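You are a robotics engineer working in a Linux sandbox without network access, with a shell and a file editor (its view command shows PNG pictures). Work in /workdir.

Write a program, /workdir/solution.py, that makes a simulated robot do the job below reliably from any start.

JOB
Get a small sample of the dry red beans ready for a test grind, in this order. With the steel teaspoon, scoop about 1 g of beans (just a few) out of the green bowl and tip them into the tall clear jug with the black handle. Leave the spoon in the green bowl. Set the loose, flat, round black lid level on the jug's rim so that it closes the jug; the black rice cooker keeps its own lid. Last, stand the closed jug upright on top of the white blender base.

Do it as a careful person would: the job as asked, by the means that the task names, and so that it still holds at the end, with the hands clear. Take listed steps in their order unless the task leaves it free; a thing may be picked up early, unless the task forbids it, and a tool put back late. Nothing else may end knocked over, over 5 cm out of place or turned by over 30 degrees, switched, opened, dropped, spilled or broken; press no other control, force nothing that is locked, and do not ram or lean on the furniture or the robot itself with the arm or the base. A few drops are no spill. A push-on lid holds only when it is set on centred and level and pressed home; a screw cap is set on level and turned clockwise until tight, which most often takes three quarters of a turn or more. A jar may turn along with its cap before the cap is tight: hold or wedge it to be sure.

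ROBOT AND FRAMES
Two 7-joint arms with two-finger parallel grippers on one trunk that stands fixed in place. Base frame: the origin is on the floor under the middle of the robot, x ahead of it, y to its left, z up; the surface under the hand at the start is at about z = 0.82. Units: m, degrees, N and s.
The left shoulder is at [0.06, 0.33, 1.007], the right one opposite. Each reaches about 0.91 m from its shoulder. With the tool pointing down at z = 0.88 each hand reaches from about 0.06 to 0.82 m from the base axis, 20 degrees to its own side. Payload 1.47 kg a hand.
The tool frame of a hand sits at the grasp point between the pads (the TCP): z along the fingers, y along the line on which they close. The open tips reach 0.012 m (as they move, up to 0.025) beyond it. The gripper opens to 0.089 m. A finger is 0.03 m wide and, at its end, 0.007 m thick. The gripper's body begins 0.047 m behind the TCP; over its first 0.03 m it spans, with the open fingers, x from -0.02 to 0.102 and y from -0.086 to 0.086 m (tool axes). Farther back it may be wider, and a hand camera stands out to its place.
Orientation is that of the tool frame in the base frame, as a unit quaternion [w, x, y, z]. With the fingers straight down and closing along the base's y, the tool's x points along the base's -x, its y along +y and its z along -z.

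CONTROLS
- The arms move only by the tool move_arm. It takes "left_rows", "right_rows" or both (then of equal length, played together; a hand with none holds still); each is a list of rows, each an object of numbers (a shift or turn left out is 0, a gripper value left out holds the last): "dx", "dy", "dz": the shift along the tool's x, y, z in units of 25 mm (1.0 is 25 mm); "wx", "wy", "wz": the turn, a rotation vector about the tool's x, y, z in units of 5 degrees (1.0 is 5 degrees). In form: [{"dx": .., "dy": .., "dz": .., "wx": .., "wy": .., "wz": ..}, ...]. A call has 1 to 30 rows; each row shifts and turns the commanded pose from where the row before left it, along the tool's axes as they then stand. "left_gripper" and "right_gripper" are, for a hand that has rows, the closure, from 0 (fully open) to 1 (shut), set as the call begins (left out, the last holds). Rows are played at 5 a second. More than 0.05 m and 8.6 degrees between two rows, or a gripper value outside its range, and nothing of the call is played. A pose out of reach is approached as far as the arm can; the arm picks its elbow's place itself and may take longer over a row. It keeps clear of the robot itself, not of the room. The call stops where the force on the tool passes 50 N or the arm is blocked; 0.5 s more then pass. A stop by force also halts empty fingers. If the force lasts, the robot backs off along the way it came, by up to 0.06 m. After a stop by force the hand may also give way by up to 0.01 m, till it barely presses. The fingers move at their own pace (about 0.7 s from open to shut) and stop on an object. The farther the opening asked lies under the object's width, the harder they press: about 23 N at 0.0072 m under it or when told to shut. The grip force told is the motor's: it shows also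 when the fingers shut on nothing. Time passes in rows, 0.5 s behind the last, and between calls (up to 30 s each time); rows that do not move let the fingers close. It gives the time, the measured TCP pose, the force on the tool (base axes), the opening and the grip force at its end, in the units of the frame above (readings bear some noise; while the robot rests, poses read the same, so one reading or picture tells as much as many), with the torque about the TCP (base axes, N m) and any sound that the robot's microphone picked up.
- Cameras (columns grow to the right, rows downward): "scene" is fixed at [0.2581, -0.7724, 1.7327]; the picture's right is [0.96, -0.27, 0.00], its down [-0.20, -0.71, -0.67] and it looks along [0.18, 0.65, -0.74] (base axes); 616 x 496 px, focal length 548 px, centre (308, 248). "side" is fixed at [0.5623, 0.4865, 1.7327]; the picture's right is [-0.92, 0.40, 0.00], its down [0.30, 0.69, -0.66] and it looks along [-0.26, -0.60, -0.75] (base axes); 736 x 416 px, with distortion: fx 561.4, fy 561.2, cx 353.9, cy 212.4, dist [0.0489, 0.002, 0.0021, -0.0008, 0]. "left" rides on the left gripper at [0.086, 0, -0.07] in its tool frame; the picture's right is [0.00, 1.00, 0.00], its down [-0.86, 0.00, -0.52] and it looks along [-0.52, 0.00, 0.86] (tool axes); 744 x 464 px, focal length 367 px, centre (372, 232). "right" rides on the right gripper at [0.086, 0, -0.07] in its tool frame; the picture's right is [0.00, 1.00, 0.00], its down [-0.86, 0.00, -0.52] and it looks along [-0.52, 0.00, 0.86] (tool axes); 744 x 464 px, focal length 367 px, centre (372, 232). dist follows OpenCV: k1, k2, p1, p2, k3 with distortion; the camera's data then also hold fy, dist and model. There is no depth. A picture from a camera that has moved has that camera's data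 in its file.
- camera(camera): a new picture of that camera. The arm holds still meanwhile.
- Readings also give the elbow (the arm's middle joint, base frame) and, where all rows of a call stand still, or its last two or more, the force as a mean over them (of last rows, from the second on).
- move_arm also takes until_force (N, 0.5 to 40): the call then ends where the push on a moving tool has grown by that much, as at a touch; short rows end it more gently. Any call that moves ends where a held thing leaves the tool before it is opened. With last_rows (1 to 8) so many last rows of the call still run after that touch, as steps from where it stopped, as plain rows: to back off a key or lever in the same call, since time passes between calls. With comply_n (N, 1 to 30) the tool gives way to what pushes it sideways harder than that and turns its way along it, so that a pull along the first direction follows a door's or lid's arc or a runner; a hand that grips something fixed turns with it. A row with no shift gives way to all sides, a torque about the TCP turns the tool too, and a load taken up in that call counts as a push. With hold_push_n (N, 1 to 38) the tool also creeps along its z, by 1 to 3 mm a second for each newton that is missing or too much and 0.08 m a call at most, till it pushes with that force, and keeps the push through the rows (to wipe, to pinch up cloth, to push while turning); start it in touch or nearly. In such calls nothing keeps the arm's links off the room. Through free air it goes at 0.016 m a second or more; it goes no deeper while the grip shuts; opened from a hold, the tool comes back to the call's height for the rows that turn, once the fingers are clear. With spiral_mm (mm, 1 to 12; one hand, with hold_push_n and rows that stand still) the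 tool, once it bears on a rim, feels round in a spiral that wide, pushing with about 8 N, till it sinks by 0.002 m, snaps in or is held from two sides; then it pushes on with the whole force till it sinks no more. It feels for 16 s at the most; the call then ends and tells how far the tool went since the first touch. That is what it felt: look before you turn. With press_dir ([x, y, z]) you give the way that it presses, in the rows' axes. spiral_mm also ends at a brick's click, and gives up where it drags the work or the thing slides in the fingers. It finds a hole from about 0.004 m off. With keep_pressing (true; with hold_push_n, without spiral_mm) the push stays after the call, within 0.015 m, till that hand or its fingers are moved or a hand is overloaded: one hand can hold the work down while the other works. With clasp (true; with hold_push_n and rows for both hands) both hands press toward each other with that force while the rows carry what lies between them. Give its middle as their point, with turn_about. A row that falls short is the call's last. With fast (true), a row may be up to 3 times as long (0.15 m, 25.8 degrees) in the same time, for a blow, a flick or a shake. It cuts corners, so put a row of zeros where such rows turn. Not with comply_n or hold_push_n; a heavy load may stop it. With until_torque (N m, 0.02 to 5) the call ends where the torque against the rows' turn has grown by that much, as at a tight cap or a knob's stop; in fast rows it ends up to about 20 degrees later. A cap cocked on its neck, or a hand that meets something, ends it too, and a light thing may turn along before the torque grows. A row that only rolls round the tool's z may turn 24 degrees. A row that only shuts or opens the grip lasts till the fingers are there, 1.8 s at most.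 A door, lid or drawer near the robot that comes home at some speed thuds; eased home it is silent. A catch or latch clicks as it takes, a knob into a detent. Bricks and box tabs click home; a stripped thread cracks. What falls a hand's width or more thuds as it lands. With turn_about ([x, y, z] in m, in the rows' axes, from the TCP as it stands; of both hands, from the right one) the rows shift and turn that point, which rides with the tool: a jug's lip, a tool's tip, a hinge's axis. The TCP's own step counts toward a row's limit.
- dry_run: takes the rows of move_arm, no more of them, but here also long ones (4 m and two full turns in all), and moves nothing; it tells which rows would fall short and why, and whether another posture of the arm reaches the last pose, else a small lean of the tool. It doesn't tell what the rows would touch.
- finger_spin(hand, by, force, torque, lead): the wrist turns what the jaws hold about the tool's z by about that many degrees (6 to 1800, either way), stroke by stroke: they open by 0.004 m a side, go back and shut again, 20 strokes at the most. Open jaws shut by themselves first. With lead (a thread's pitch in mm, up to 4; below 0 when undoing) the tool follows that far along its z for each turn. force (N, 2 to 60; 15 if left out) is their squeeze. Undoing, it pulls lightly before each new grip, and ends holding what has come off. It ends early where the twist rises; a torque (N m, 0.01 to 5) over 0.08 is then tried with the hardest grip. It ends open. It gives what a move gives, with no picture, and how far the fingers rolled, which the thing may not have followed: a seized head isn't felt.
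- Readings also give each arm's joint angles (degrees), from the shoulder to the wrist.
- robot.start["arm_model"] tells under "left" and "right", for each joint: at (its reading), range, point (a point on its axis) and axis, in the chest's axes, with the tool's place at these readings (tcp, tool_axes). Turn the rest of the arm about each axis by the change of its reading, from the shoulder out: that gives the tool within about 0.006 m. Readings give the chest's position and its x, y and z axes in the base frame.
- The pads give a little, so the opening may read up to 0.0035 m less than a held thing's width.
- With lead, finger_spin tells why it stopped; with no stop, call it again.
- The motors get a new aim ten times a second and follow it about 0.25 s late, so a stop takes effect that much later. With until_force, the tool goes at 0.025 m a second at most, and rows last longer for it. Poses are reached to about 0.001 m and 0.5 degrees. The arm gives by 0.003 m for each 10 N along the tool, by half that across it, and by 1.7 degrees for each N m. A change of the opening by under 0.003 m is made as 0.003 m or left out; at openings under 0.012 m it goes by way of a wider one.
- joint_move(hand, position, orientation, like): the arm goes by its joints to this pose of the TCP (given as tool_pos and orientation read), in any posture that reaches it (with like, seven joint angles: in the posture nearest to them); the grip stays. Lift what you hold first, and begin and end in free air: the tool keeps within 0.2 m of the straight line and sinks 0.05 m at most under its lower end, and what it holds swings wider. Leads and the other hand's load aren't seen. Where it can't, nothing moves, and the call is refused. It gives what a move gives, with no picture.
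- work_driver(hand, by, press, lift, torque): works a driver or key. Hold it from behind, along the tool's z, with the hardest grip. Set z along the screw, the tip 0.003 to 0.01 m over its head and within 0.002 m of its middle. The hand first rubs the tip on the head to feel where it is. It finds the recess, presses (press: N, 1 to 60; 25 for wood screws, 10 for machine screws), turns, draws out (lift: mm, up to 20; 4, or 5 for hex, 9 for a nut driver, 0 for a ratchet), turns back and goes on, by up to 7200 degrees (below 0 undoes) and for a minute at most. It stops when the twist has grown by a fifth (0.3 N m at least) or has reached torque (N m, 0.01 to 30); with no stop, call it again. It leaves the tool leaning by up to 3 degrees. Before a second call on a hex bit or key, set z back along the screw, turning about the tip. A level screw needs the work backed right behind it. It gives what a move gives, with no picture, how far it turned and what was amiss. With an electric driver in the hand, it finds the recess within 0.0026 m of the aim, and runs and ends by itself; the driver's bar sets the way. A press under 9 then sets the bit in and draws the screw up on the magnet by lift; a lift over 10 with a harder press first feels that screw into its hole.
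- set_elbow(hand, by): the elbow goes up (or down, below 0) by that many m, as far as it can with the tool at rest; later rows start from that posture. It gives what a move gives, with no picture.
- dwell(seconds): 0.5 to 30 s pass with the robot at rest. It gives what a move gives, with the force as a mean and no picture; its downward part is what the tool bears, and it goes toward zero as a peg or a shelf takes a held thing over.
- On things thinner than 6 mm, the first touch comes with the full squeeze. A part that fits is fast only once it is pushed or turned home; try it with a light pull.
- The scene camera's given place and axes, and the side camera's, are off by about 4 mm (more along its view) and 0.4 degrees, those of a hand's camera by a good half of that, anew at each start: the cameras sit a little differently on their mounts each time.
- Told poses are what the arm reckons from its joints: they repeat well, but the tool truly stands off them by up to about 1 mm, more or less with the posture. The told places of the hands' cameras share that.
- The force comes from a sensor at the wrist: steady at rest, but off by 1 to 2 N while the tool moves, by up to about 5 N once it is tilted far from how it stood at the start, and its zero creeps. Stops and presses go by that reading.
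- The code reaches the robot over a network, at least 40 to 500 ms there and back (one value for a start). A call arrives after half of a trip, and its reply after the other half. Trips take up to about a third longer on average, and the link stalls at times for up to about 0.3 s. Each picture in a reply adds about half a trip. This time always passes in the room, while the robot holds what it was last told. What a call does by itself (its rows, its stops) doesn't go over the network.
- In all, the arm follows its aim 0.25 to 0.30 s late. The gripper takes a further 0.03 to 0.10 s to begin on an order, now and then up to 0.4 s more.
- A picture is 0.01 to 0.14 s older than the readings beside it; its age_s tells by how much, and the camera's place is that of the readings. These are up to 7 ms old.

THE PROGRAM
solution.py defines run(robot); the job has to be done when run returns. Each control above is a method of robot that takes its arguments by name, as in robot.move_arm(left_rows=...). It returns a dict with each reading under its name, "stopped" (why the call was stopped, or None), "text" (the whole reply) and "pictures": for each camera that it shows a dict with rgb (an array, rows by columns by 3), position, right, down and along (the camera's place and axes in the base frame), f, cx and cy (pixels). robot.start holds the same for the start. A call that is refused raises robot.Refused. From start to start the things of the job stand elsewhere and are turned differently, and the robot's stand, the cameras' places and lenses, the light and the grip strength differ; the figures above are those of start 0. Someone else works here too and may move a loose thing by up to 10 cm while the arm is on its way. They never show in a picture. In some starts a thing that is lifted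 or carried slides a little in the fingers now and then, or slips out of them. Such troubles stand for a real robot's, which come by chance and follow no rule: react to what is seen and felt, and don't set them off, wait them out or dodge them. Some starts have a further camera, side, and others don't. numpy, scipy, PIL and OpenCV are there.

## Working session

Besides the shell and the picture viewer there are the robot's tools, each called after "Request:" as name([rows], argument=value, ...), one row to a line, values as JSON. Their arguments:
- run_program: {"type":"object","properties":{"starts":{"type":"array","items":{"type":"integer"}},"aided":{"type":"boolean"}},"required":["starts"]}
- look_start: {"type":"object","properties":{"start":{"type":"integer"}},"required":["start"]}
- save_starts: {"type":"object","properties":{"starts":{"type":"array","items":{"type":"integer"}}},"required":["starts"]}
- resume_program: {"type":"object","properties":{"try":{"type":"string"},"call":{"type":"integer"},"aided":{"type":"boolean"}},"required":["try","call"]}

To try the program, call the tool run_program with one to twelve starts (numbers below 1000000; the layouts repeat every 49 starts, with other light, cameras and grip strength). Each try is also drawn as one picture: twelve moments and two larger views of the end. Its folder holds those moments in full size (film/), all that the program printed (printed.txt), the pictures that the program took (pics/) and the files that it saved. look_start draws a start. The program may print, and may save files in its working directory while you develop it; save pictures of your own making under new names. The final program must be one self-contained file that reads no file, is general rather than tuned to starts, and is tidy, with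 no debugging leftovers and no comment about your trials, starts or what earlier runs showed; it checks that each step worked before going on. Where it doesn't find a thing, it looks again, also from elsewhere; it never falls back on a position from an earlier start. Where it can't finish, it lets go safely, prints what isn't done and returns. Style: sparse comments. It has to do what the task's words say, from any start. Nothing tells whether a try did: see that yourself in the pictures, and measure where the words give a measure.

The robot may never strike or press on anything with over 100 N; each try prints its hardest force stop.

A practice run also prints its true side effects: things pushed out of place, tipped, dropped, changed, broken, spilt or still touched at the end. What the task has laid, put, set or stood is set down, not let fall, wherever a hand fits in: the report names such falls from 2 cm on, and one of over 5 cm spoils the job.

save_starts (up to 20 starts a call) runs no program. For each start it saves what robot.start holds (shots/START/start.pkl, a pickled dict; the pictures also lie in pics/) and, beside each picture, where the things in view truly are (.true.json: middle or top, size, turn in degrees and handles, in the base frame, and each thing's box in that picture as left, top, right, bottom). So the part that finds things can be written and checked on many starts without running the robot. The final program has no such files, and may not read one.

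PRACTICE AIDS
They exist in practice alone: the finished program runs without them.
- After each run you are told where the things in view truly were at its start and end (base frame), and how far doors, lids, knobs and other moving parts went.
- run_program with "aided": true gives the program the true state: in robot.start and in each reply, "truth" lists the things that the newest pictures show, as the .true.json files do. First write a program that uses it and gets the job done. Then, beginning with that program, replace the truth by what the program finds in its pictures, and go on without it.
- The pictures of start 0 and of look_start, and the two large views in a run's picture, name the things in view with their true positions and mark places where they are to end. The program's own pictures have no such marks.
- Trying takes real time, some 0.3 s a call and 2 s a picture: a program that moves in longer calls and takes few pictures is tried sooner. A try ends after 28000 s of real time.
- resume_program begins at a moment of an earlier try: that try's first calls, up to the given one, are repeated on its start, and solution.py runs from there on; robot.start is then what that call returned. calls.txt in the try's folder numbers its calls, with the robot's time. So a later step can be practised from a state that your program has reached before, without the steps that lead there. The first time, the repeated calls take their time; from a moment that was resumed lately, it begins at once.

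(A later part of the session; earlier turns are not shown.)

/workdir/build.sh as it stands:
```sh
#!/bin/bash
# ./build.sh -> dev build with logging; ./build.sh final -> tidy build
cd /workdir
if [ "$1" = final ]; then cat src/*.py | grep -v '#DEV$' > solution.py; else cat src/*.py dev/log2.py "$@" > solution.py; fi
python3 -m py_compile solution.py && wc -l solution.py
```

```bash
cd /workdir && cat src/d_see.py
```

```text
# ---------------------------------------------------------------- pictures

def ramp(value, zero, one):
    return np.clip((value - zero) / (one - zero), 0, 1)


def box(xs, ys, zs):
    return np.array([[x, y, z] for x in xs for y in ys for z in zs])


def finger_boxes(opening):
    tip, y = finger_tip(opening), opening / 2
    knuckle = box((-0.016, 0.016), (y + 0.002, y + 0.022), (tip - 0.06, tip - 0.038))
    one = [box((-0.015, 0.015), (y, y + 0.007), (tip - 0.045, tip)), box((-0.01, 0.01), (y, y + 0.0135), (tip - 0.05, tip - 0.008)),
           np.r_[knuckle, box((-0.014, 0.014), (0.01, 0.054 + 0.39 * opening), (-0.05, -0.045))]]
    return [corners * [1, side, 1] for corners in one for side in (-1, 1)]


class Picture:
    """A hand camera's picture as maps of colour classes; what the fingers hide or the picture misses reads as NaN."""

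    def __init__(self, data, opening, offset=np.zeros(3), balls=None):
        self.axes = Rotation.from_matrix(np.array([data["right"], data["down"], data["along"]]).T).as_matrix()
        tool = self.axes @ CAMERA_AXES.T
        self.tool = np.array(data["position"]) - tool @ CAMERA_AT, tool
        self.correct(offset)
        self.f, self.centre = data["f"], np.array([data["cx"], data["cy"]]) - 0.5
        self.opening, self.balls = opening, balls or {}
        rgb = cv2.GaussianBlur(np.asarray(data["rgb"], np.float32), (0, 0), 0.7)
        hidden = np.zeros(rgb.shape[:2], np.uint8)
        for corners in finger_boxes(opening):
            cv2.fillConvexPoly(hidden, cv2.convexHull(self.pixels(self.tool[0] + corners @ tool.T).astype(np.int32)), 1)
        hidden = cv2.dilate(hidden, np.ones((5, 5), np.uint8)) > 0
        self.maps = self.classes(rgb)
        unmasked = {"finger": 1 - ramp(self.maps["light"], 0.3, 0.9), "bare": self.maps["rgb"].copy()}
        for image in self.maps.values():
            image[hidden] = np.nan
        self.maps.update(unmasked)

    def correct(self, offset):
        self.offset, self.eye = offset, self.tool[0] + self.tool[1] @ (CAMERA_AT + offset)

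    @staticmethod
    def classes(rgb):
        r, g, b = np.moveaxis(rgb, 2, 0)
        warm, yellow = (r - g) / (r + g + 12), (g - b) / (g + b + 12)
        wood = (warm > 0.15) & (yellow > 0.05)
        scale = float(np.clip(np.median(r[wood]), 85, 200)) if wood.mean() > 0.05 else 120.0
        light, chroma = rgb.max(2) / scale, np.maximum(np.abs(warm), 0.7 * np.abs(yellow))
        grey = ramp(chroma, 0.19, 0.08)
        pale = (b + 0.5 * g) / scale
        slate = ramp(chroma, 0.17, 0.07) * ramp(light, 1.1, 0.7)
        glints = grey * cv2.morphologyEx(slate, cv2.MORPH_CLOSE, np.ones((13, 13)))
        return {"rgb": rgb / scale, "light": light, "grey": grey, "pale": pale, "wood": wood.astype(np.float32),
                "lines": ramp(cv2.morphologyEx(pale, cv2.MORPH_TOPHAT, np.ones((7, 7))), 0.03, 0.15),
                "black": ramp(np.ptp(rgb, axis=2) / scale, 0.22, 0.11) * ramp(light, 1.0, 0.6),
                "slate": np.maximum(slate, glints),
                "white": ramp(chroma, 0.13, 0.07) * ramp(light, 0.55, 0.85),
                "green": ramp((g - np.maximum(r, b)) / (g + 20), 0.03, 0.13),
                "yellow": ramp(yellow - 1.4 * warm, 0.0, 0.12) * ramp(warm, -0.05, 0.0) * ramp(yellow, 0.1, 0.2),
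                "blue": ramp((b - r) / (b + r + 20), 0.08, 0.2) * ramp((b - g) / (b + g + 20), 0, 0.05),
                "red": ramp(warm, 0.36, 0.44) * ramp(light, 0.4, 0.6)}

    def pixels(self, points):
        c = (points - self.eye) @ self.axes
        return np.where(c[..., 2:] > 0.005, self.centre + self.f * c[..., :2] / np.maximum(c[..., 2:], 0.005), -9e3).clip(-9e3, 9e3)

    def read(self, name, points):
        image = self.maps[name]
        where = self.pixels(points).astype(np.float32).reshape(len(points), -1, 2)
        values = cv2.remap(image, where, None, cv2.INTER_LINEAR, borderValue=(np.nan,) * 4)
        return values.reshape(points.shape[:-1] + image.shape[2:])

    def edges(self, kind, points, normals, reach):
        """For each point: how far along its normal the edge of that kind lies, and how clear it is (NaN: out of sight)."""
        pixel = (np.linalg.norm(points - self.eye, axis=1) / self.f)[:, None]
        spread = np.linspace(-1, 1, 41)
        offsets = spread * (reach + 1.5 * pixel)
        look = lambda name, shift: self.read(name, points[:, None] + (offsets + shift)[..., None] * normals[:, None])
        if kind == "ridge":
            wide = 0.0022 + 1.5 * pixel
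            clear = response = (look("pale", 0) - np.maximum(look("pale", -wide), look("pale", wide))) / 0.12
        else:
            colours = "bare" if kind == "finger" else "rgb"
            jump = np.abs(look(colours, -pixel) - look(colours, pixel)).sum(2)
            clear = ramp(jump, 0.03, 0.15) * (3 * jump if kind == "any" else 1.5 * (look(kind, -2.2 * pixel) - look(kind, 2.2 * pixel)))
            response = np.clip(clear, 0, 0.7) * np.sqrt(jump)
        response = np.nan_to_num(response).clip(0) * (1 - 0.4 * spread ** 2)
        rows, best = np.arange(len(points)), response.argmax(1)
        near = np.abs(offsets - offsets[rows, best, None]) <= np.maximum(1.2 * pixel, 0.06 * reach)
        weight = near * (response - 0.6 * response.max(1, keepdims=True)).clip(0) + 1e-9
        found = np.nan_to_num(clear[rows, best]).clip(0, 1)
        return (weight * offsets).sum(1) / weight.sum(1), np.where(np.isnan(clear[:, 20]), np.nan, found)


# ---------------------------------------------------------------- shapes: edges to expect, in a thing's own frame

def along_curve(points, tangents, eye):
    normals = np.cross(points - eye, tangents)
    return points, normals / np.linalg.norm(normals, axis=-1, keepdims=True)


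def outline(profile, eye, count=60):
    """Silhouette of a round body given by rings of (radius, height)."""
    out = heading(np.arange(count) * 360.0 / count)
    radius, height = np.array(profile).T
    ring = np.argmax((radius - (out @ eye)[:, None]) / np.maximum(eye[2] - height, 1e-4), 1)
    return along_curve(radius[ring, None] * out + height[ring, None] * UP, np.cross(UP, out), eye)


def resampled(corners, count):
    corners = np.array(corners, float)
    length = np.r_[0, np.cumsum(np.linalg.norm(np.diff(corners, axis=0), axis=1))]
    points = np.stack([np.interp(np.linspace(0, length[-1], count + 1), length, c) for c in corners.T], 1)
    steps = np.diff(points, axis=0)
    return points[:-1] + steps / 2, steps / np.linalg.norm(steps, axis=1, keepdims=True)


def handle_edges(eye):
    middle, tangents = resampled([(r, 0, z) for r, z in HANDLE_LINE], 30)
    rays = (middle - eye) / np.linalg.norm(middle - eye, axis=1, keepdims=True)
    middle, across = along_curve(middle, tangents, eye)
    use = np.abs(np.sum(rays * tangents, 1)) < 0.95
    normals = np.r_[across[use], -across[use]]
    return np.tile(middle[use], (2, 1)) + HANDLE_BAR * normals, normals


def spoon_edges(eye):
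    x, half, z = np.array(SPOON_SHAPE).T
    points, normals = along_curve(*resampled(np.r_[np.c_[x, -half, z], np.c_[x, half, z][::-1], [[x[0], -half[0], z[0]]]], 110), eye)
    return [("grey", points + 0.00025 * normals, normals)]


def finger_edges(opening, eye):
    tip, y = finger_tip(opening), opening / 2
    lines = [[(0.016, y + 0.007, tip - 0.03), (0.016, y + 0.007, tip - 0.004)], [(0.0153, y + 0.006, tip - 0.001), (0.0153, y + 0.003, tip - 0.001)],
             [(0.012, y, tip - 0.0004), (-0.01, y, tip - 0.0004)], [(-0.014, y, tip - 0.004), (-0.014, y, tip - 0.03)]]
    points, tangents = map(np.concatenate, zip(*[resampled(line, count) for line, count in zip(lines, (12, 5, 12, 12))]))
    mirror = np.array([1, -1, 1])
    return [("finger", *along_curve(np.r_[points, points * mirror], np.r_[tangents, -tangents * mirror], eye))]


def jug_edges(eye, closed=False, handle=True):
    points, normals = outline([COLLAR], eye, 36)
    near = points[:, :2] @ unit(eye[:2]) > COLLAR[0] * ((0.1 if closed else 0.5) + 0.04 / np.hypot(*eye[:2]))
    edges = [("black", points[near], normals[near])] if near.any() else []
    if closed:
        edges += [("slate", *outline([(r, z + LID_SEAT) for r, z in LID_SHAPE], eye))]
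    else:
        edges += [("ridge", *outline([RIM], eye, 72)), ("any", *outline([CONE], eye, 24))]
    return edges + [("black", *handle_edges(eye))] * handle


EDGES = {"bowl": lambda eye: [("green", *outline(BOWL_SHAPE, eye))],
         "lid": lambda eye: [("slate", *outline(LID_SHAPE, eye))],
         "base": lambda eye: [("white", *outline(BASE_SHAPE, eye, 48)), ("black", *outline([DRIVE], eye, 24))],
         "spoon": spoon_edges, "jug": jug_edges, "closed jug": lambda eye: jug_edges(eye, True),
         "cooker": lambda eye: [("black", *outline(COOKER_SHAPE, eye))],
         **{colour: lambda eye, c=colour: [(c, *outline([(MUG_R - 0.002, 0.003), (MUG_R, MUG_H)], eye, 40))] for colour in MUGS}}


def screened(points, eye, posts, balls):
    """Which points the eye cannot see for upright cylinders or balls."""
    rays, hit = (eye - points)[:, None], np.zeros(len(points), bool)
    if len(posts):
        posts = np.asarray(posts)
        away = posts[:, :2] - points[:, None, :2]
        low, high = ((posts[:, k] - points[:, 2:]) / np.maximum(rays[..., 2], 1e-6) for k in (3, 4))
        t = np.sum(away * rays[..., :2], 2) / (np.sum(rays[..., :2] ** 2, 2) + 1e-9)
        t = np.minimum(np.maximum(t, low.clip(0)), high.clip(0, 1))
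        hit |= ((np.linalg.norm(away - t[..., None] * rays[..., :2], axis=2) < posts[:, 2]) & (high > 0) & (low < 1)).any(1)
    if len(balls):
        away = balls[:, :3] - points[:, None]
        t = (np.sum(away * rays, 2) / np.sum(rays ** 2, 2)).clip(0, 1)
        hit |= (np.linalg.norm(away - t[..., None] * rays, axis=2) < balls[:, 3]).any(1)
    return hit


def fit(edges, pose, pictures, freedom, reaches, screens=None, pivot=np.zeros(3)):
    """Move a shape onto its edges in pictures. Freedom: how far it may shift, and turn about the pivot, in its own axes.

    Returns the pose, the share of its edges in sight that were found, and the share in sight.
    """
    (p, r), freedom, moved = pose, np.array(freedom, float), np.zeros(6)
    for reach in reaches:
        rows = []
        for picture in pictures:
            for kind, points, normals in edges(r.T @ (picture.eye - p)):
                world = p + points @ r.T
                miss, clear = picture.edges(kind, world, normals @ r.T, reach)
                if screens:
                    clear[screened(world, picture.eye, *screens(picture))] = np.nan
                noise = 0.0003 + 0.0035 * np.linalg.norm(world - picture.eye, axis=1)
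                rows.append(np.c_[normals, np.cross(points - pivot, normals), miss, clear, noise])
        rows = np.concatenate(rows)
        in_sight = ~np.isnan(rows[:, 7])
        if in_sight.sum() < 8:
            return (p, r), 0.0, 0.0
        slope, (miss, clear, noise), step = rows[in_sight, :6] * freedom, rows[in_sight, 6:].T, np.zeros(6)
        for scale in (1.0, 0.5, 0.25, 0.25):
            weight = 0.2 * clear / (1 + ((miss - slope @ step) / (scale * reach + 0.5 * noise)) ** 2) ** 2 / noise ** 2
            step = np.linalg.solve(slope.T * weight @ slope + np.eye(6), slope.T * weight @ miss - moved)
        moved += step
        twist = Rotation.from_rotvec((freedom * step)[3:]).as_matrix()
        p, r = compose((p, r), ((freedom * step)[:3] + pivot - twist @ pivot, twist))
    found = (clear > 0.3) & (np.abs(miss - slope @ step) < 0.0004 + noise)
    return (p, r), float(found.mean()), float(in_sight.mean())


def camera_offset(picture):
    """How far a hand's camera sits off its told place, as the fingers in its picture tell, and how well they do."""
    (p, r), found, _ = fit(lambda eye: finger_edges(picture.opening, eye), picture.tool, [picture],
                           (0.003, 0.003, 0.003, 0, 0, 0), (0.006, 0.003, 0.0015, 0.0005, 0.0003))
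    return picture.offset + r.T @ (picture.tool[0] - p), found


def slipped(slips):
    """The spoon against how it was pinched, for rows of slide along its handle, nod and roll."""
    slide, nod, roll = slips.T
    r = Rotation.from_rotvec(np.outer(nod, [0, 1, 0]), degrees=True) * Rotation.from_rotvec(np.outer(roll, SPOON_STEM), degrees=True)
    return SPOON_PINCH - r.apply(SPOON_PINCH - np.outer(slide, SPOON_STEM)), r.as_matrix()


def spoon_slip(picture, pinched):
    """The slide, nod and roll that lay the spoon's bowl on its outline in a picture; None if that is not clear."""
    (_, points, normals), = spoon_edges(pinched[1].T @ (picture.eye - pinched[0]))
    points, normals = points[points[:, 0] > 0.026], normals[points[:, 0] > 0.026]
    best, steps = np.array([-0.009, 8.0, 0.0]), np.array([0.002, 4.0, 8.0])
    for counts, gap in (((7, 6, 3), 0.001), ((2, 2, 2), 0.0006), ((2, 2, 2), 0.0004), ((2, 2, 2), 0.0003)):
        tries = best + steps * box(*[range(-n, n + 1) for n in counts])
        p, r = slipped(tries)
        inner, outer = (pinched[0] + (p[:, None] + (points + k * normals) @ r.transpose(0, 2, 1)) @ pinched[1].T for k in (-gap, gap))
        jump = lambda name: picture.read(name, inner) - picture.read(name, outer)
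        edge = jump("grey").clip(0) + 0.5 * ramp(np.abs(jump("rgb")).sum(2), 0.05, 0.5)
        score = np.nansum(edge, 1) / (np.isfinite(edge).sum(1) + 4)
        best, steps = tries[score.argmax()], steps / 2
    SAY('   slip', (best * [1000, 1, 1]).round(1).tolist(), round(score.max(), 2))  #DEV
    return best if score.max() > 0.65 else None


def level_grid(xs, ys, height):
    return np.stack(np.meshgrid(xs, ys, [height], indexing="ij"), -1)[:, :, 0]


def beans_in_spoon(picture, spoon):
    """Count what has a bean's colour and outline; the beans' images in the steel are a deeper red and shapeless."""
    cell = 0.0004
    plane = level_grid(np.arange(0.016, 0.08, cell), np.arange(-0.02, 0.02, cell), 0.006)
    rgb = np.nan_to_num(picture.read("rgb", spoon[0] + plane @ spoon[1].T))
    x, half, _ = np.array(SPOON_SHAPE).T
    inside = np.interp(plane[..., 0], x, half, right=0) - np.abs(plane[..., 1])
    rgb = rgb / (np.percentile(rgb[inside > 0, 1], 90) + 0.01)
    r, g, b = np.moveaxis(rgb, 2, 0)
    warm, hue = (r - g) / (r + g + 0.03), (g - b) / (np.abs(r - b) + 0.02)
    coloured = (ramp(warm, 0.1, 0.22) * ramp(warm, 0.7, 0.55) * ramp(g, 0.06, 0.12) * ramp(hue, 0.42, 0.3)).astype(np.float32)
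    slopes = np.stack(np.gradient(np.log(rgb + 0.06), axis=(0, 1)), -1)
    rims = {a: cv2.dilate(ramp(np.abs(slopes @ heading(a)[:2]).sum(2), 0.1, 0.45), np.ones((2, 2))) for a in range(0, 180, 15)}
    span = level_grid(*[np.arange(-16, 17) * cell] * 2, 0)[..., :2]
    around = heading(np.arange(0, 360, 15))[:, :2]
    shapes, outlined = [], []
    for yaw in rims:
        axes = attitude(yaw)[:2, :2]
        shapes.append((np.linalg.norm(span @ axes / BEAN * 2, axis=2) < 1).astype(np.float32))
        spots, normals = np.round((around * BEAN / 2) @ axes.T / cell).astype(int), (around / BEAN) @ axes.T
        outlined.append(np.mean([np.roll(rims[round(bearing(n) / 15) % 12 * 15], -spot, (0, 1)) for spot, n in zip(spots, normals)], 0))
    outlined = np.array(outlined) * ramp(inside, 0.0005, 0.0045)
    BEANMAP(coloured, rgb * 1.6)  #DEV
    for count in range(12):
        score = np.array([cv2.filter2D(coloured, -1, shape / shape.sum()) for shape in shapes]).clip(0) * outlined
        which, row, column = np.unravel_index(score.argmax(), score.shape)
        BEANMAP(score.max(), (which, row, column))  #DEV
        if score.max() < 0.56:
            break
        middle = np.zeros_like(coloured)
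        middle[row, column] = 1
        coloured[cv2.filter2D(middle, -1, shapes[which]) > 0.5] = -0.5
    return count


def beans_show_in_jug(picture, jug):
    """Whether there is red round the cone on the jug's floor, as seen from above."""
    plane = level_grid(*[np.arange(-0.05, 0.05, 0.0005)] * 2, 0.028)
    r, g, b = np.moveaxis(np.nan_to_num(picture.read("rgb", jug + plane)), 2, 0)
    red = ((r - g) / (r + g + 0.05) > 0.12) & (g - b < 0.35 * (r - b)) & (np.linalg.norm(plane[..., :2], axis=2) < 0.047)
    BEANMAP(red, np.stack([r, g, b], 2))  #DEV
    return red.sum() * 0.0005 ** 2 > 0.2 * BEAN.prod()
```

```bash
cd /workdir && cat src/e_find.py; cat dev/log2.py; cat dev/offline.py; cat dev/ev.sh
```

```text
# ---------------------------------------------------------------- finding things

CELL = 0.0025
GRID = level_grid(np.arange(0.1, 1.05, CELL), np.arange(-0.65, 0.6, CELL), TABLE)


def stencil(inside, around):
    return (inside / inside.sum() - around / max(around.sum(), 1)).astype(np.float32)


def round_stencil(inner, outer, margin):
    span = np.arange(-60, 61) * CELL
    r = np.hypot(span, span[:, None])
    inside = (r >= inner) & (r <= outer)
    return stencil(inside, ~inside & (r >= inner - margin) & (r <= outer + margin))


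def spoon_stencil(yaw):
    along, across, _ = np.moveaxis(level_grid(*[np.arange(-34, 35) * CELL] * 2, 0) @ attitude(yaw), 2, 0)
    x, half, _ = np.array(SPOON_SHAPE).T
    beyond = np.maximum(np.abs(across) - np.interp(along, x, half), np.abs(along) - x[-1])
    return stencil((beyond < 0) / np.interp(along, x, half + 0.004), (beyond > 0.003) & (beyond < 0.01))


def marks(name):
    """What gives a thing away from afar: (class, height, stencil) for each turn that it may have."""
    if name == "spoon":
        return {yaw: [("grey", 0.007, spoon_stencil(yaw))] for yaw in range(0, 360, 8)}
    return {0: {"bowl": [("green", 0.05, round_stencil(0, BOWL_R, 0.02))],
                "lid": [("slate", 0.02, round_stencil(0, LID_R, 0.015))],
                "base": [("white", 0.09, round_stencil(0, 0.075, 0.04)), ("white", 0.012, round_stencil(0, BASE_R, 0.02)),
                         ("black", BASE_H, round_stencil(0, DRIVE[0], 0.015))],
                "jug": [("lines", JUG_H, round_stencil(RIM[0] - 0.002, RIM[0] + 0.002, 0.006)), ("grey", CONE[1], round_stencil(0, 0.04, 0.04))],
                "closed jug": [("slate", LID_SEAT + 0.02, round_stencil(0, LID_R, 0.015))],
                "cooker": [("black", 0.17, round_stencil(0, COOKER_R, 0.03)), ("black", 0.03, round_stencil(0, COOKER_R - 0.01, 0.03))],
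                }.get(name) or [(name, 0.09, round_stencil(0, MUG_R, 0.02)), (name, 0.01, round_stencil(0, MUG_R, 0.02))]}


def likely_places(name, picture, height, near=None, count=4):
    laid, scores, turns = {}, [], marks(name)
    for signs in turns.values():
        for kind, level, _ in signs:
            if (kind, level) not in laid:
                view = np.nan_to_num(picture.read(kind, GRID + (height + level) * UP))
                laid[kind, level] = cv2.morphologyEx(view, cv2.MORPH_TOPHAT, np.ones((15, 15))) if name == "spoon" else view
        scores.append(sum(cv2.filter2D(laid[kind, level], -1, kernel) for kind, level, kernel in signs))
    score, yaws = np.max(scores, 0), np.array(list(turns))[np.argmax(scores, 0)]
    if near is not None:
        score[np.linalg.norm(GRID[..., :2] - near[:2], axis=2) > 0.15] = 0
    for _ in range(count):
        cell = np.unravel_index(score.argmax(), score.shape)
        if score[cell] < 0.15:
            break
        yield GRID[cell] + height * UP, attitude(yaws[cell])
        score[np.linalg.norm(GRID - GRID[cell], axis=2) < 0.025] = 0


def handle_turn(kind, line, p, picture):
    """The turn at which a handle, a line of (radius, height), shows best against what is beside it."""
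    yaws = np.arange(0.0, 360.0, 3.0)
    radius, _, height = resampled([(r, 0, z) for r, z in line], 16)[0].T
    points = p + radius[:, None] * heading(yaws)[:, None] + height[:, None] * UP
    aside = 0.013 * along_curve(points, np.gradient(points, axis=1), picture.eye)[1]
    on, one, other = (picture.read(kind, points + k * aside) for k in (0, 1, -1))
    return attitude(yaws[np.argmax(np.nan_to_num(on - 0.4 * (one + other)).mean(1))])


def posts_of(name, pose):
    (x, y, z), out = pose[0], pose[1][:, 0]
    rings = {"spoon": [(d, 0.012, 0, 0.014) for d in (-0.055, -0.02, 0.02, 0.05)],
             "bowl": [(0, BOWL_R, 0, BOWL_H)],
             "lid": [(0, LID_R, 0, 0.022), (0, KNOB_R, 0, LID_H)],
             "base": [(0, BASE_R, 0, BASE_H), (0, 0.12, 0.05, 0.115)],
             "cooker": [(0, COOKER_R + 0.03, 0, COOKER_H), (0, 0.06, 0, 0.25)],
             "jug": JUG_POSTS,
             "closed jug": JUG_POSTS + [(0, LID_R, JUG_H, JUG_H + 0.01), (0, KNOB_R, JUG_H, LID_SEAT + LID_H)],
             }.get(name, [(0, MUG_R + 0.002, 0, MUG_H), (0.05, 0.011, 0.015, 0.085), (0.068, 0.011, 0.025, 0.08)])
    return [[x + d * out[0], y + d * out[1], radius, z + bottom, z + top] for d, radius, bottom, top in rings]


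class Counter:
    """Where the things stand, how surely that is known, and which of them were not where they were last seen."""

    HANDLES = {"jug": ("black", HANDLE_LINE), "closed jug": ("black", HANDLE_LINE), **{c: (c, MUG_HANDLE) for c in MUGS}}
    ENOUGH = {"base": 0.5, "jug": 0.5, "closed jug": 0.55, "cooker": 0.25}

    def __init__(self):
        self.poses, self.doubt, self.extra = {}, {}, {}
        self.missing, self.sighted = set(), set()
        self.wall = 0.78

    def posts(self):
        return {name: posts_of(name, pose) for name, pose in self.poses.items()} | self.extra

    def posts_but(self, *names):
        return [p for name, posts in self.posts().items() if name not in names for p in posts]

    def room_at(self, point, *leaving_out):
        return float(post_gap(point[None], np.zeros(1), self.posts_but(*leaving_out)))

    def expect(self, name, p, yaw, doubt):
        self.poses[name], self.doubt[name] = (p, attitude(yaw)), doubt

    def forget(self, name):
        self.missing.discard(name)
        return self.poses.pop(name, None)

    def screens(self, name, picture):
        return self.posts_but(name, "spoon"), np.concatenate([np.zeros((0, 4))] + [b for other, b in picture.balls.items() if other != name])

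    def refit(self, name, pose, picture, reaches=(0.012, 0.007, 0.004, 0.002, 0.001)):
        freedom = 0.03, 0.03, 0, 0, 0, 0.3 if name in ("spoon", "jug", "closed jug") else 0
        pose, found, in_sight = fit(EDGES[name], pose, [picture], freedom, reaches, functools.partial(self.screens, name))
        return pose, found * (found >= self.ENOUGH.get(name, 0.65)), in_sight

    def search(self, name, picture, near=None):
        best = None, 0.0, 0.0
        for p, r in likely_places(name, picture, 0.0 if near is None else near[2] - TABLE, near):
            if p[0] < self.wall - 0.68 or (name == "spoon" and p[1] < -0.45):
                continue
            for reaches in ((0.025, 0.015, 0.008), (0.008, 0.004, 0.003, 0.002, 0.001))[name == "spoon":]:
                if name in self.HANDLES:
                    r = handle_turn(*self.HANDLES[name], p, picture)
                (p, r), found, in_sight = self.refit(name, (p, r), picture, reaches)
            if in_sight > (0.6 if name == "spoon" else 0.4) and found * min(in_sight, 0.8) > best[1] * min(best[2], 0.8):
                best = (p, r), found, in_sight
        return best

    def vacated(self, name, picture):
        """Whether bare wood shows where the thing was."""
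        p, r = self.poses[name]
        inset = 0.002 if name == "spoon" else 0.007
        edges = EDGES[name](r.T @ (picture.eye - p))
        inside = p + np.concatenate([points - inset * normals for kind, points, normals in edges if kind != "ridge"]) @ r.T
        wood = picture.read("wood", inside)[~screened(inside, picture.eye, *self.screens(name, picture))]
        return np.nansum(wood) > max(0.45 * np.isfinite(wood).sum(), 0.2 * len(inside))

    def note(self, name, picture, pose, found, in_sight):
        ray = picture.eye - pose[0]
        doubt = 0.0004 + 0.005 * (ray @ ray) / max(ray[2], 0.1) / np.sqrt(found * in_sight)
        self.sighted.add(name)
        if name in self.poses and name not in self.missing and doubt > 1.2 * self.doubt[name]:
            old = self.poses[name]
            if np.linalg.norm(pose[0] - old[0]) + 0.0005 * angle_between(pose[1], old[1]) < 1.3 * (doubt + self.doubt[name]):
                return
        NOTE(name, self.poses.get(name), pose, found, in_sight, doubt)  #DEV
        self.poses[name], self.doubt[name] = pose, doubt
        self.missing.discard(name)

    def measure_wall(self, pictures):
        """How far ahead the wooden top meets the wall that carries the cupboard."""
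        wood = np.max([np.nan_to_num(picture.read("wood", GRID)) for picture in pictures], 0).sum(1) * CELL
        rows = np.flatnonzero(wood > 0.2)
        if len(rows):
            self.wall = max(self.wall, GRID[rows[-1], 0, 0])

    def discover(self, name, pictures):
        finds = [(picture, *self.search(name, picture)) for picture in pictures]
        best = max(finds, key=lambda f: f[2] ** 2 * min(f[3], 0.8))
        if best[2]:
            self.note(name, *best)

    def update(self, picture):
        for name in [n for n in self.poses if n != "cooker"]:
            pose, found, in_sight = self.refit(name, self.poses[name], picture)
            if found and in_sight > 0.3:
                if name not in MUGS:
                    self.note(name, picture, pose, found, in_sight)
            elif in_sight > 0.3 or name in self.missing:
                vacated = self.vacated(name, picture)
                find = self.search(name, picture, self.poses[name][0]) if vacated or in_sight > 0.45 or name in self.missing else (None, 0)
                if find[1]:
                    self.note(name, picture, *find)
                elif vacated and name not in MUGS:
                    SAY('   missing', name, round(in_sight, 2))  #DEV
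                    self.missing.add(name)


import pickle as _pickle
_T, _P, _M = {}, [], []
import time as _time
_N = [0]
_F = open('log.txt', 'a', buffering=1)
def SAY(*a):
    print(*a, file=_F)
def LOG(rig, control, a, r):
    _N[0] += 1
    _T.update(TRUTH(r))
    if control == 'camera':
        SAY(f'  [{_N[0]}] camera {a["camera"]}')
        _P.append((_N[0], a['camera'], rig.opening(a['camera']), rig.offsets[a['camera']], rig.held, rig.holder, rig.in_hand, dict(rig.counter.poses), TRUTH(r), _M.pop() if _M else None))
        _pickle.dump(_P, open('pics.pkl', 'wb')); return
    if control == 'dry_run': return
    h = a.get('hand') or ('left' if 'left_rows' in a else 'right' if 'right_rows' in a else getattr(rig, '_h', 'left'))
    rig._h = h
    p, R = rig.pose(h)
    x = {k: v for k, v in a.items() if not k.endswith('rows') and k not in ('hand', 'position', 'orientation', 'like')}
    extra = f' like_err={np.abs(np.degrees(rig.joints(h)) - a["like"]).max():.0f}' if 'like' in a else ''
    snd = [l for l in r['text'].split('\n') if 'sound' in l or 'heard' in l]
    SAY(f'  [{_N[0]}] {r["time"]:.1f} {control[:5]} {h[0]} n={len(a.get(h + "_rows", []))} {x or ""} p={p.round(4).tolist()} z={R[:, 2].round(2).tolist()} w={rig.opening(h)}/{r[h + "_grasp_force"]} F={r.get(h + "_mean force", r[h + "_contact_force"])} T={r[h + "_ft_torque"]} q={np.degrees(rig.joints(h)).round().astype(int).tolist()}{extra} {snd or ""} {(r["stopped"] or "")[:110]}')
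def TRUTH(r):
    t = r.get('truth') or []
    out = {}
    for x in t:
        k = x['name']
        while k in out: k += '+'
        out[k] = x
    return out
_NAMES = {'bowl': 'plastic bowl', 'lid': 'blender lid', 'base': 'blender', 'spoon': 'teaspoon', 'jug': 'blender jug', 'closed jug': 'blender jug'}
def MARK(rig, what): _M.append(what)
def NOTE(name, old, pose, found, in_sight, doubt):
    t = _T.get(_NAMES.get(name)); err = ''
    if t:
        c = np.array(t['centre'][:2]) - (0.025 * heading(t['yaw'])[:2] if 'jug' in name else 0)
        err = f' err={(1000 * (pose[0][:2] - c)).round(1).tolist()}' + (f",{wrap(bearing(pose[1][:, 0]) - t['yaw']):.1f}" if name in ('spoon', 'jug', 'closed jug') else '')
    d = 1000 * np.linalg.norm(pose[0] - old[0]) if old else -1
    SAY(f'   note {name} {pose[0][:2].round(4).tolist()} {bearing(pose[1][:, 0]):.0f} f={found:.2f} s={in_sight:.2f} doubt={1000 * doubt:.1f} moved={d:.1f}{err}')
def HELD(rig, pose, found, in_sight):
    was = compose(rig.pose(rig.holder), rig.in_hand); d = compose(inverse(was), pose); t = _T.get(_NAMES[rig.held], {})
    e = Rotation.from_matrix(pose[1]).as_euler('ZYX', degrees=True).round(1).tolist()
    SAY(f'   held {rig.held} f={found:.2f} s={in_sight:.2f} shift={(1000 * d[0]).round(1).tolist()} turn={Rotation.from_matrix(d[1]).as_rotvec(degrees=True).round(1).tolist()} at={pose[0].round(4).tolist()} ypr={e} true={t.get("centre")} {t.get("yaw")} tilt={t.get("tilt")} z={t.get("foot_top_z")}')
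def BEANMAP(*a): pass
exec(open('/workdir/dev/lib.py').read())
exec(open('/workdir/dev/fake.py').read())
import re
W=pickle.load(open('tmp/world.pkl','rb'))
class Stub:
    def __init__(s,tool): s.tool=tool; s.eye=tool[0]
def camera_offset(p): return np.zeros(3),0
def beans_show_in_jug(*a): return True
Counter.refit=lambda self,name,pose,*a:(pose,1,1)
def _upd(self,p): self.sighted|=set(self.poses)
Counter.update=_upd
Counter.measure_wall=lambda *a:None
said=[]
def SAY(*a):
    if a[0]=='   best': said.append(f'{a[1].split()[0][:4]}{str(a[2]).replace(" ","").replace("left","L").replace("right","R").replace(chr(39),"")}{a[3]}')
class J(Job):
    def picture(s,hand,data=None): return Stub(s.pose(hand))
    def survey(s):
        s.counter.wall=W[s.n][0]; s.counter.poses=dict(W[s.n][1]); s.counter.doubt={k:0.001 for k in s.counter.poses}
        if s.jitter is not None: s.jitter(s)
        for h in HANDS: s.park(h)
    def see_held(s,p=None): return True
    def holding(s): return True
    def holding_well(s): return True
    def count_beans(s): return s.script.pop(0)
    def grip(s,hand,o): return Job.grip(s,hand,o or {0.02:0.007,0.075:0.052,0.032:0.018}.get(round(s.opening(hand),3),0.007))
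    def touch(s,hand,shift,force,step=0):
        s.go(hand,(s.pose(hand)[0]+0.63*shift,s.pose(hand)[1])); return True
    def lower(s,f):
        z=s.held_pose()[0][2]-TABLE; floor=LID_SEAT if z>0.19 else BASE_H if z>0.14 else 0
        s.go(s.holder,raised(s.pose(s.holder),floor-z))
    def feel(s,hand): return np.zeros(3)
def jitter(seed):
    def f(j):
        rng=np.random.default_rng([j.n,seed]); c=j.counter
        for name in rng.permutation(['spoon','jug','lid','bowl'])[:2]:
            p,r=c.poses.pop(name)
            for _ in range(100):
                q=p+rng.uniform(0.04,0.1)*heading(rng.uniform(0,360)),turn(UP,rng.uniform(-40,40))@r
                mine=np.array(posts_of(name,q)); others=np.array([x for v in c.posts().values() for x in v if x[2]!=0.12 or x[3]==TABLE])
                gap=np.linalg.norm(mine[:,None,:2]-others[:,:2],axis=2)-mine[:,2:3]-others[:,2]
                if gap.min()>0.015 and q[0][0]>c.wall-0.6 and abs(q[0][1])<0.45: break
            else: q=p,r
            c.poses[name]=q
    return f
def one(n,jitter=None):
    f=Fake(n); f.st['stopped']=None; j=J(f); j.n=n; j.jitter=jitter; j.script=[5,2,2,0,2,2,0]+[0]*9; said.clear(); t0=time.time(); res=''
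    steps=[j.survey,j.fetch_beans,j.leave_spoon,j.close_jug,j.mount_jug,j.clear_away]
    while steps:
        try:
            if j.setbacks: j.recover(isinstance(last,Blocked))
            steps[0](); steps.pop(0); j.progress()
        except Trouble as t:
            last=t
            res+=f'[{steps[0].__name__}: {t}]'; j.setbacks+=1
            if j.setbacks>int(os.environ.get('TRIES',3)): res='FAIL '+res; break
    sc=lambda w:float(re.search(r'[-0-9.]+$',w).group())
    print(n,res or 'ok',f'cpu{time.time()-t0:.0f}',*[w.replace('array([','').replace(',0.82])','').replace('np.float64','') for w in said if sc(w)<0.25 or w[:4] in('reac','move') or os.environ.get('ALL')],flush=True)
if __name__=='__main__':
    for a in sys.argv[1:]:
        n,_,seed=a.partition(':'); print(seed and seed+'/',end=''); one(int(n),jitter(int(seed)) if seed else None)
#!/bin/bash
# ev.sh runprefix... : events only
for d in "$@"; do for r in /workdir/runs/$d*; do echo "== $(basename $r)"; awk '/^  \[/{n=$1} /TROUBLE|COUNT|missing|refused|seat|push|STEP/{printf "%s %s\n",n,$0} /note/{match($0,/moved=[0-9.]+/); if (substr($0,RSTART+6,RLENGTH-6)+0>12) print n,$0}' $r/log.txt | sed -e 's/   */ /g' -e 's/ in jug / j/' -e 's/COUNT /C/' -e 's/STEP \([a-z]*\) [a-z ]* \([0-9]\)/S:\1\2/' -e 's/, /,/g' -e 's/ f=.* moved/ moved/' -e 's/stopped in row [0-9]* ([a-z]* hand): //' -e 's/did not get where it should//' | cut -c1-110 | tr '\n' ';' | cut -c1-${W:-1500}; echo; done; done
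```

```bash
cd /workdir && cp -r src tmp/src_v3 && ./build.sh && (OMP_NUM_THREADS=1 nohup python3 dev/offline.py $(seq 0 48) > tmp/off_all.txt 2>&1 &) ; cat dev/top.py | head -30; cat dev/lg.sh; cat dev/marks.py; cat dev/lib.py
```

```text
1889 solution.py
__name__='x'
exec(open('/workdir/dev/offline.py').read())
def top(c,label,S=420):
    im=np.full((int(0.95*S),int(1.1*S),3),255,np.uint8); P=lambda x,y:(int((0.55-y)*S),int((1.0-x)*S))
    col={'spoon':(0,0,0),'bowl':(0,160,0),'lid':(90,90,90),'base':(200,150,150),'jug':(255,100,0),'closed jug':(255,0,0),'cooker':(50,50,120)}
    for n,posts in c.posts().items():
        for x,y,r,*_ in posts: cv2.circle(im,P(x,y),int(r*S),col.get(n,(0,180,220)),1,cv2.LINE_AA)
    if 'spoon' in c.poses: p,r=c.poses['spoon']; cv2.circle(im,P(*(p+0.046*r[:,0])[:2]),6,(0,0,255),-1)
    for x in (c.wall,c.wall-CUPBOARD_DEPTH,c.wall-0.65): cv2.line(im,P(x,.55),P(x,-.55),(150,150,150),1)
    for y in (.33,-.33): cv2.circle(im,P(.06,y),int(.065*S),(0,0,0),1)
    cv2.putText(im,label,(3,14),0,0.5,(0,0,0),1); return im
def job_for(a):
    n,_,seed=a.partition(':'); j=J(Fake(int(n))); j.robot.st['stopped']=None; j.n=int(n); j.jitter=jitter(int(seed)) if seed else None; j.survey(); return j
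if sys.argv[0].endswith('top.py'):
    cv2.imwrite('tmp/m.png',grid([top(job_for(a).counter,a) for a in sys.argv[1:]],4))
#!/bin/bash
# lg.sh run [from-pattern] : compact log
f=/workdir/runs/$1/log.txt
sed -n "/${2:-STEP}/,\$p" $f | grep -v camera | grep -v -E "note .* moved=[0-9]\.[0-9] " | sed -e 's/ q=\[[^]]*\]//' -e 's/ z=\[[^]]*\]//' -e 's/stopped in row \([0-9]*\) ([a-z]* hand): the force on the tool changed.*/TOUCH \1/' -e "s/'until_force'/uf/" -e 's/, /,/g' -e 's/move_ //' -e 's/^ *//' | cut -c1-${3:-200}
exec(open('/workdir/dev/lib.py').read())
def rows(run):
    R = pickle.load(open(f'/workdir/runs/{run}/pics.pkl','rb'))
    F = sorted((f for f in glob.glob(f'/workdir/runs/{run}/pics/*.png') if not os.path.basename(f).startswith('000_')), key=lambda f: int(os.path.basename(f).split('_')[0]))
    F = F[-len(R):] if len(F) > len(R) else F
    return [dict(n=r[0], cam=r[1], opening=r[2], offset=r[3], held=r[4], holder=r[5], in_hand=r[6], poses=r[7], truth=r[8], mark=r[9], file=f) for r, f in zip(R, F)]
def pic_of(r):
    d = loadpic(r['file']); return Picture(d, r['opening'], r['offset']), d['rgb']
def crop(rgb, c, h, size=300, gamma=0.75, label=None):
    S = size / 2 / h; M = np.array([[S, 0, size / 2 - S * c[0]], [0, S, size / 2 - S * c[1]]])
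    im = cv2.warpAffine((255 * (rgb[:, :, ::-1] / 255.) ** gamma).astype(np.uint8), M, (size, size), flags=cv2.INTER_CUBIC)
    if label: cv2.putText(im, label, (3, 13), 0, 0.42, (0, 255, 255), 1)
    return im
import sys, os, glob, json, pickle, time, warnings
os.chdir('/workdir')
for _f in sorted(glob.glob('/workdir/src/*.py')): exec(compile(open(_f).read(), _f, 'exec'))
sys.path.insert(0, '/workdir/dev')
from tr import truth, start
np.set_printoptions(precision=4, suppress=True, linewidth=170)
def hcat(ims):
    h = max(i.shape[0] for i in ims); return np.hstack([np.pad(i, ((0, h - i.shape[0]), (0, 3), (0, 0))) for i in ims])
def vcat(ims):
    w = max(i.shape[1] for i in ims); return np.vstack([np.pad(i, ((0, 3), (0, w - i.shape[1]), (0, 0))) for i in ims])
def grid(ims, cols): return vcat([hcat(ims[i:i + cols]) for i in range(0, len(ims), cols)])
def loadpic(path):
    path = path[:-4] if path.endswith('.png') else path
    d = json.load(open(path + '.json')); d['rgb'] = cv2.imread(path + '.png')[:, :, ::-1].copy(); return d
NAMES = {'bowl': 'plastic bowl', 'lid': 'blender lid', 'base': 'blender', 'spoon': 'teaspoon', 'jug': 'blender jug'}
def true_pose(T, name):
    t = T[NAMES[name]]; c = np.array(t['centre'][:2])
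    if name == 'jug': c = c - 0.025 * heading(t['yaw'])[:2]
    return at(c, 0), attitude(t['yaw'])
def overlay(pic, rgb, edges, pose, size=400, reach=0.002, gamma=0.7, label=None):
    p, r = pose; G = edges(r.T @ (pic.eye - p))
    uv = np.concatenate([pic.pixels(p + P @ r.T) for _, P, _ in G]); uv = uv[(uv[:, 0] > -50) & (uv[:, 0] < 800) & (uv[:, 1] > -50) & (uv[:, 1] < 520)]
    if not len(uv): return np.zeros((size, size, 3), np.uint8)
    c = (uv.max(0) + uv.min(0)) / 2; h = np.ptp(uv, axis=0).max() / 2 * 1.1 + 4; S = size / 2 / h
    M = np.array([[S, 0, size / 2 - S * c[0]], [0, S, size / 2 - S * c[1]]])
    im = cv2.warpAffine((255 * (rgb[:, :, ::-1] / 255.) ** gamma).astype(np.uint8), M, (size, size), flags=cv2.INTER_CUBIC)
    for k, P, N in G:
        W = p + P @ r.T; m, cl = pic.edges(k, W, N @ r.T, reach)
        for u, c_ in zip(pic.pixels(W) @ M[:, :2].T + M[:, 2], cl):
            cv2.circle(im, tuple(np.round(u).astype(int).tolist()), 1, (255, 128, 0) if np.isnan(c_) else (0, 255, 255) if c_ > 0.3 else (255, 0, 255), -1)
    if label: cv2.putText(im, label, (3, 13), 0, 0.42, (255, 255, 255), 1)
    return im
def true_things(s):
    out = {}; mugs = []
    for f in sorted(glob.glob(f'/workdir/shots/{s}/pics/*.true.json')):
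        for t in json.load(open(f))['things']:
            if t['name'] == 'plastic mug' and not any(m['centre'] == t['centre'] for m in mugs): mugs.append(t)
    T = truth(s)
    for n in NAMES:
        if NAMES[n] in T: out[n] = true_pose(T, n)
    if 'rice cooker lid' in T: out['cooker'] = at(T['rice cooker lid']['centre'], 0), attitude(0)
    return out, [(at(np.array(t['centre'][:2]) - 0.0195 * heading(t['yaw'])[:2], 0), attitude(t['yaw'])) for t in mugs]
def SAY(*a): pass
def NOTE(*a): pass
def HELD(*a): pass
def MARK(*a): pass
def LOG(*a): pass
def BEANMAP(*a): pass
```

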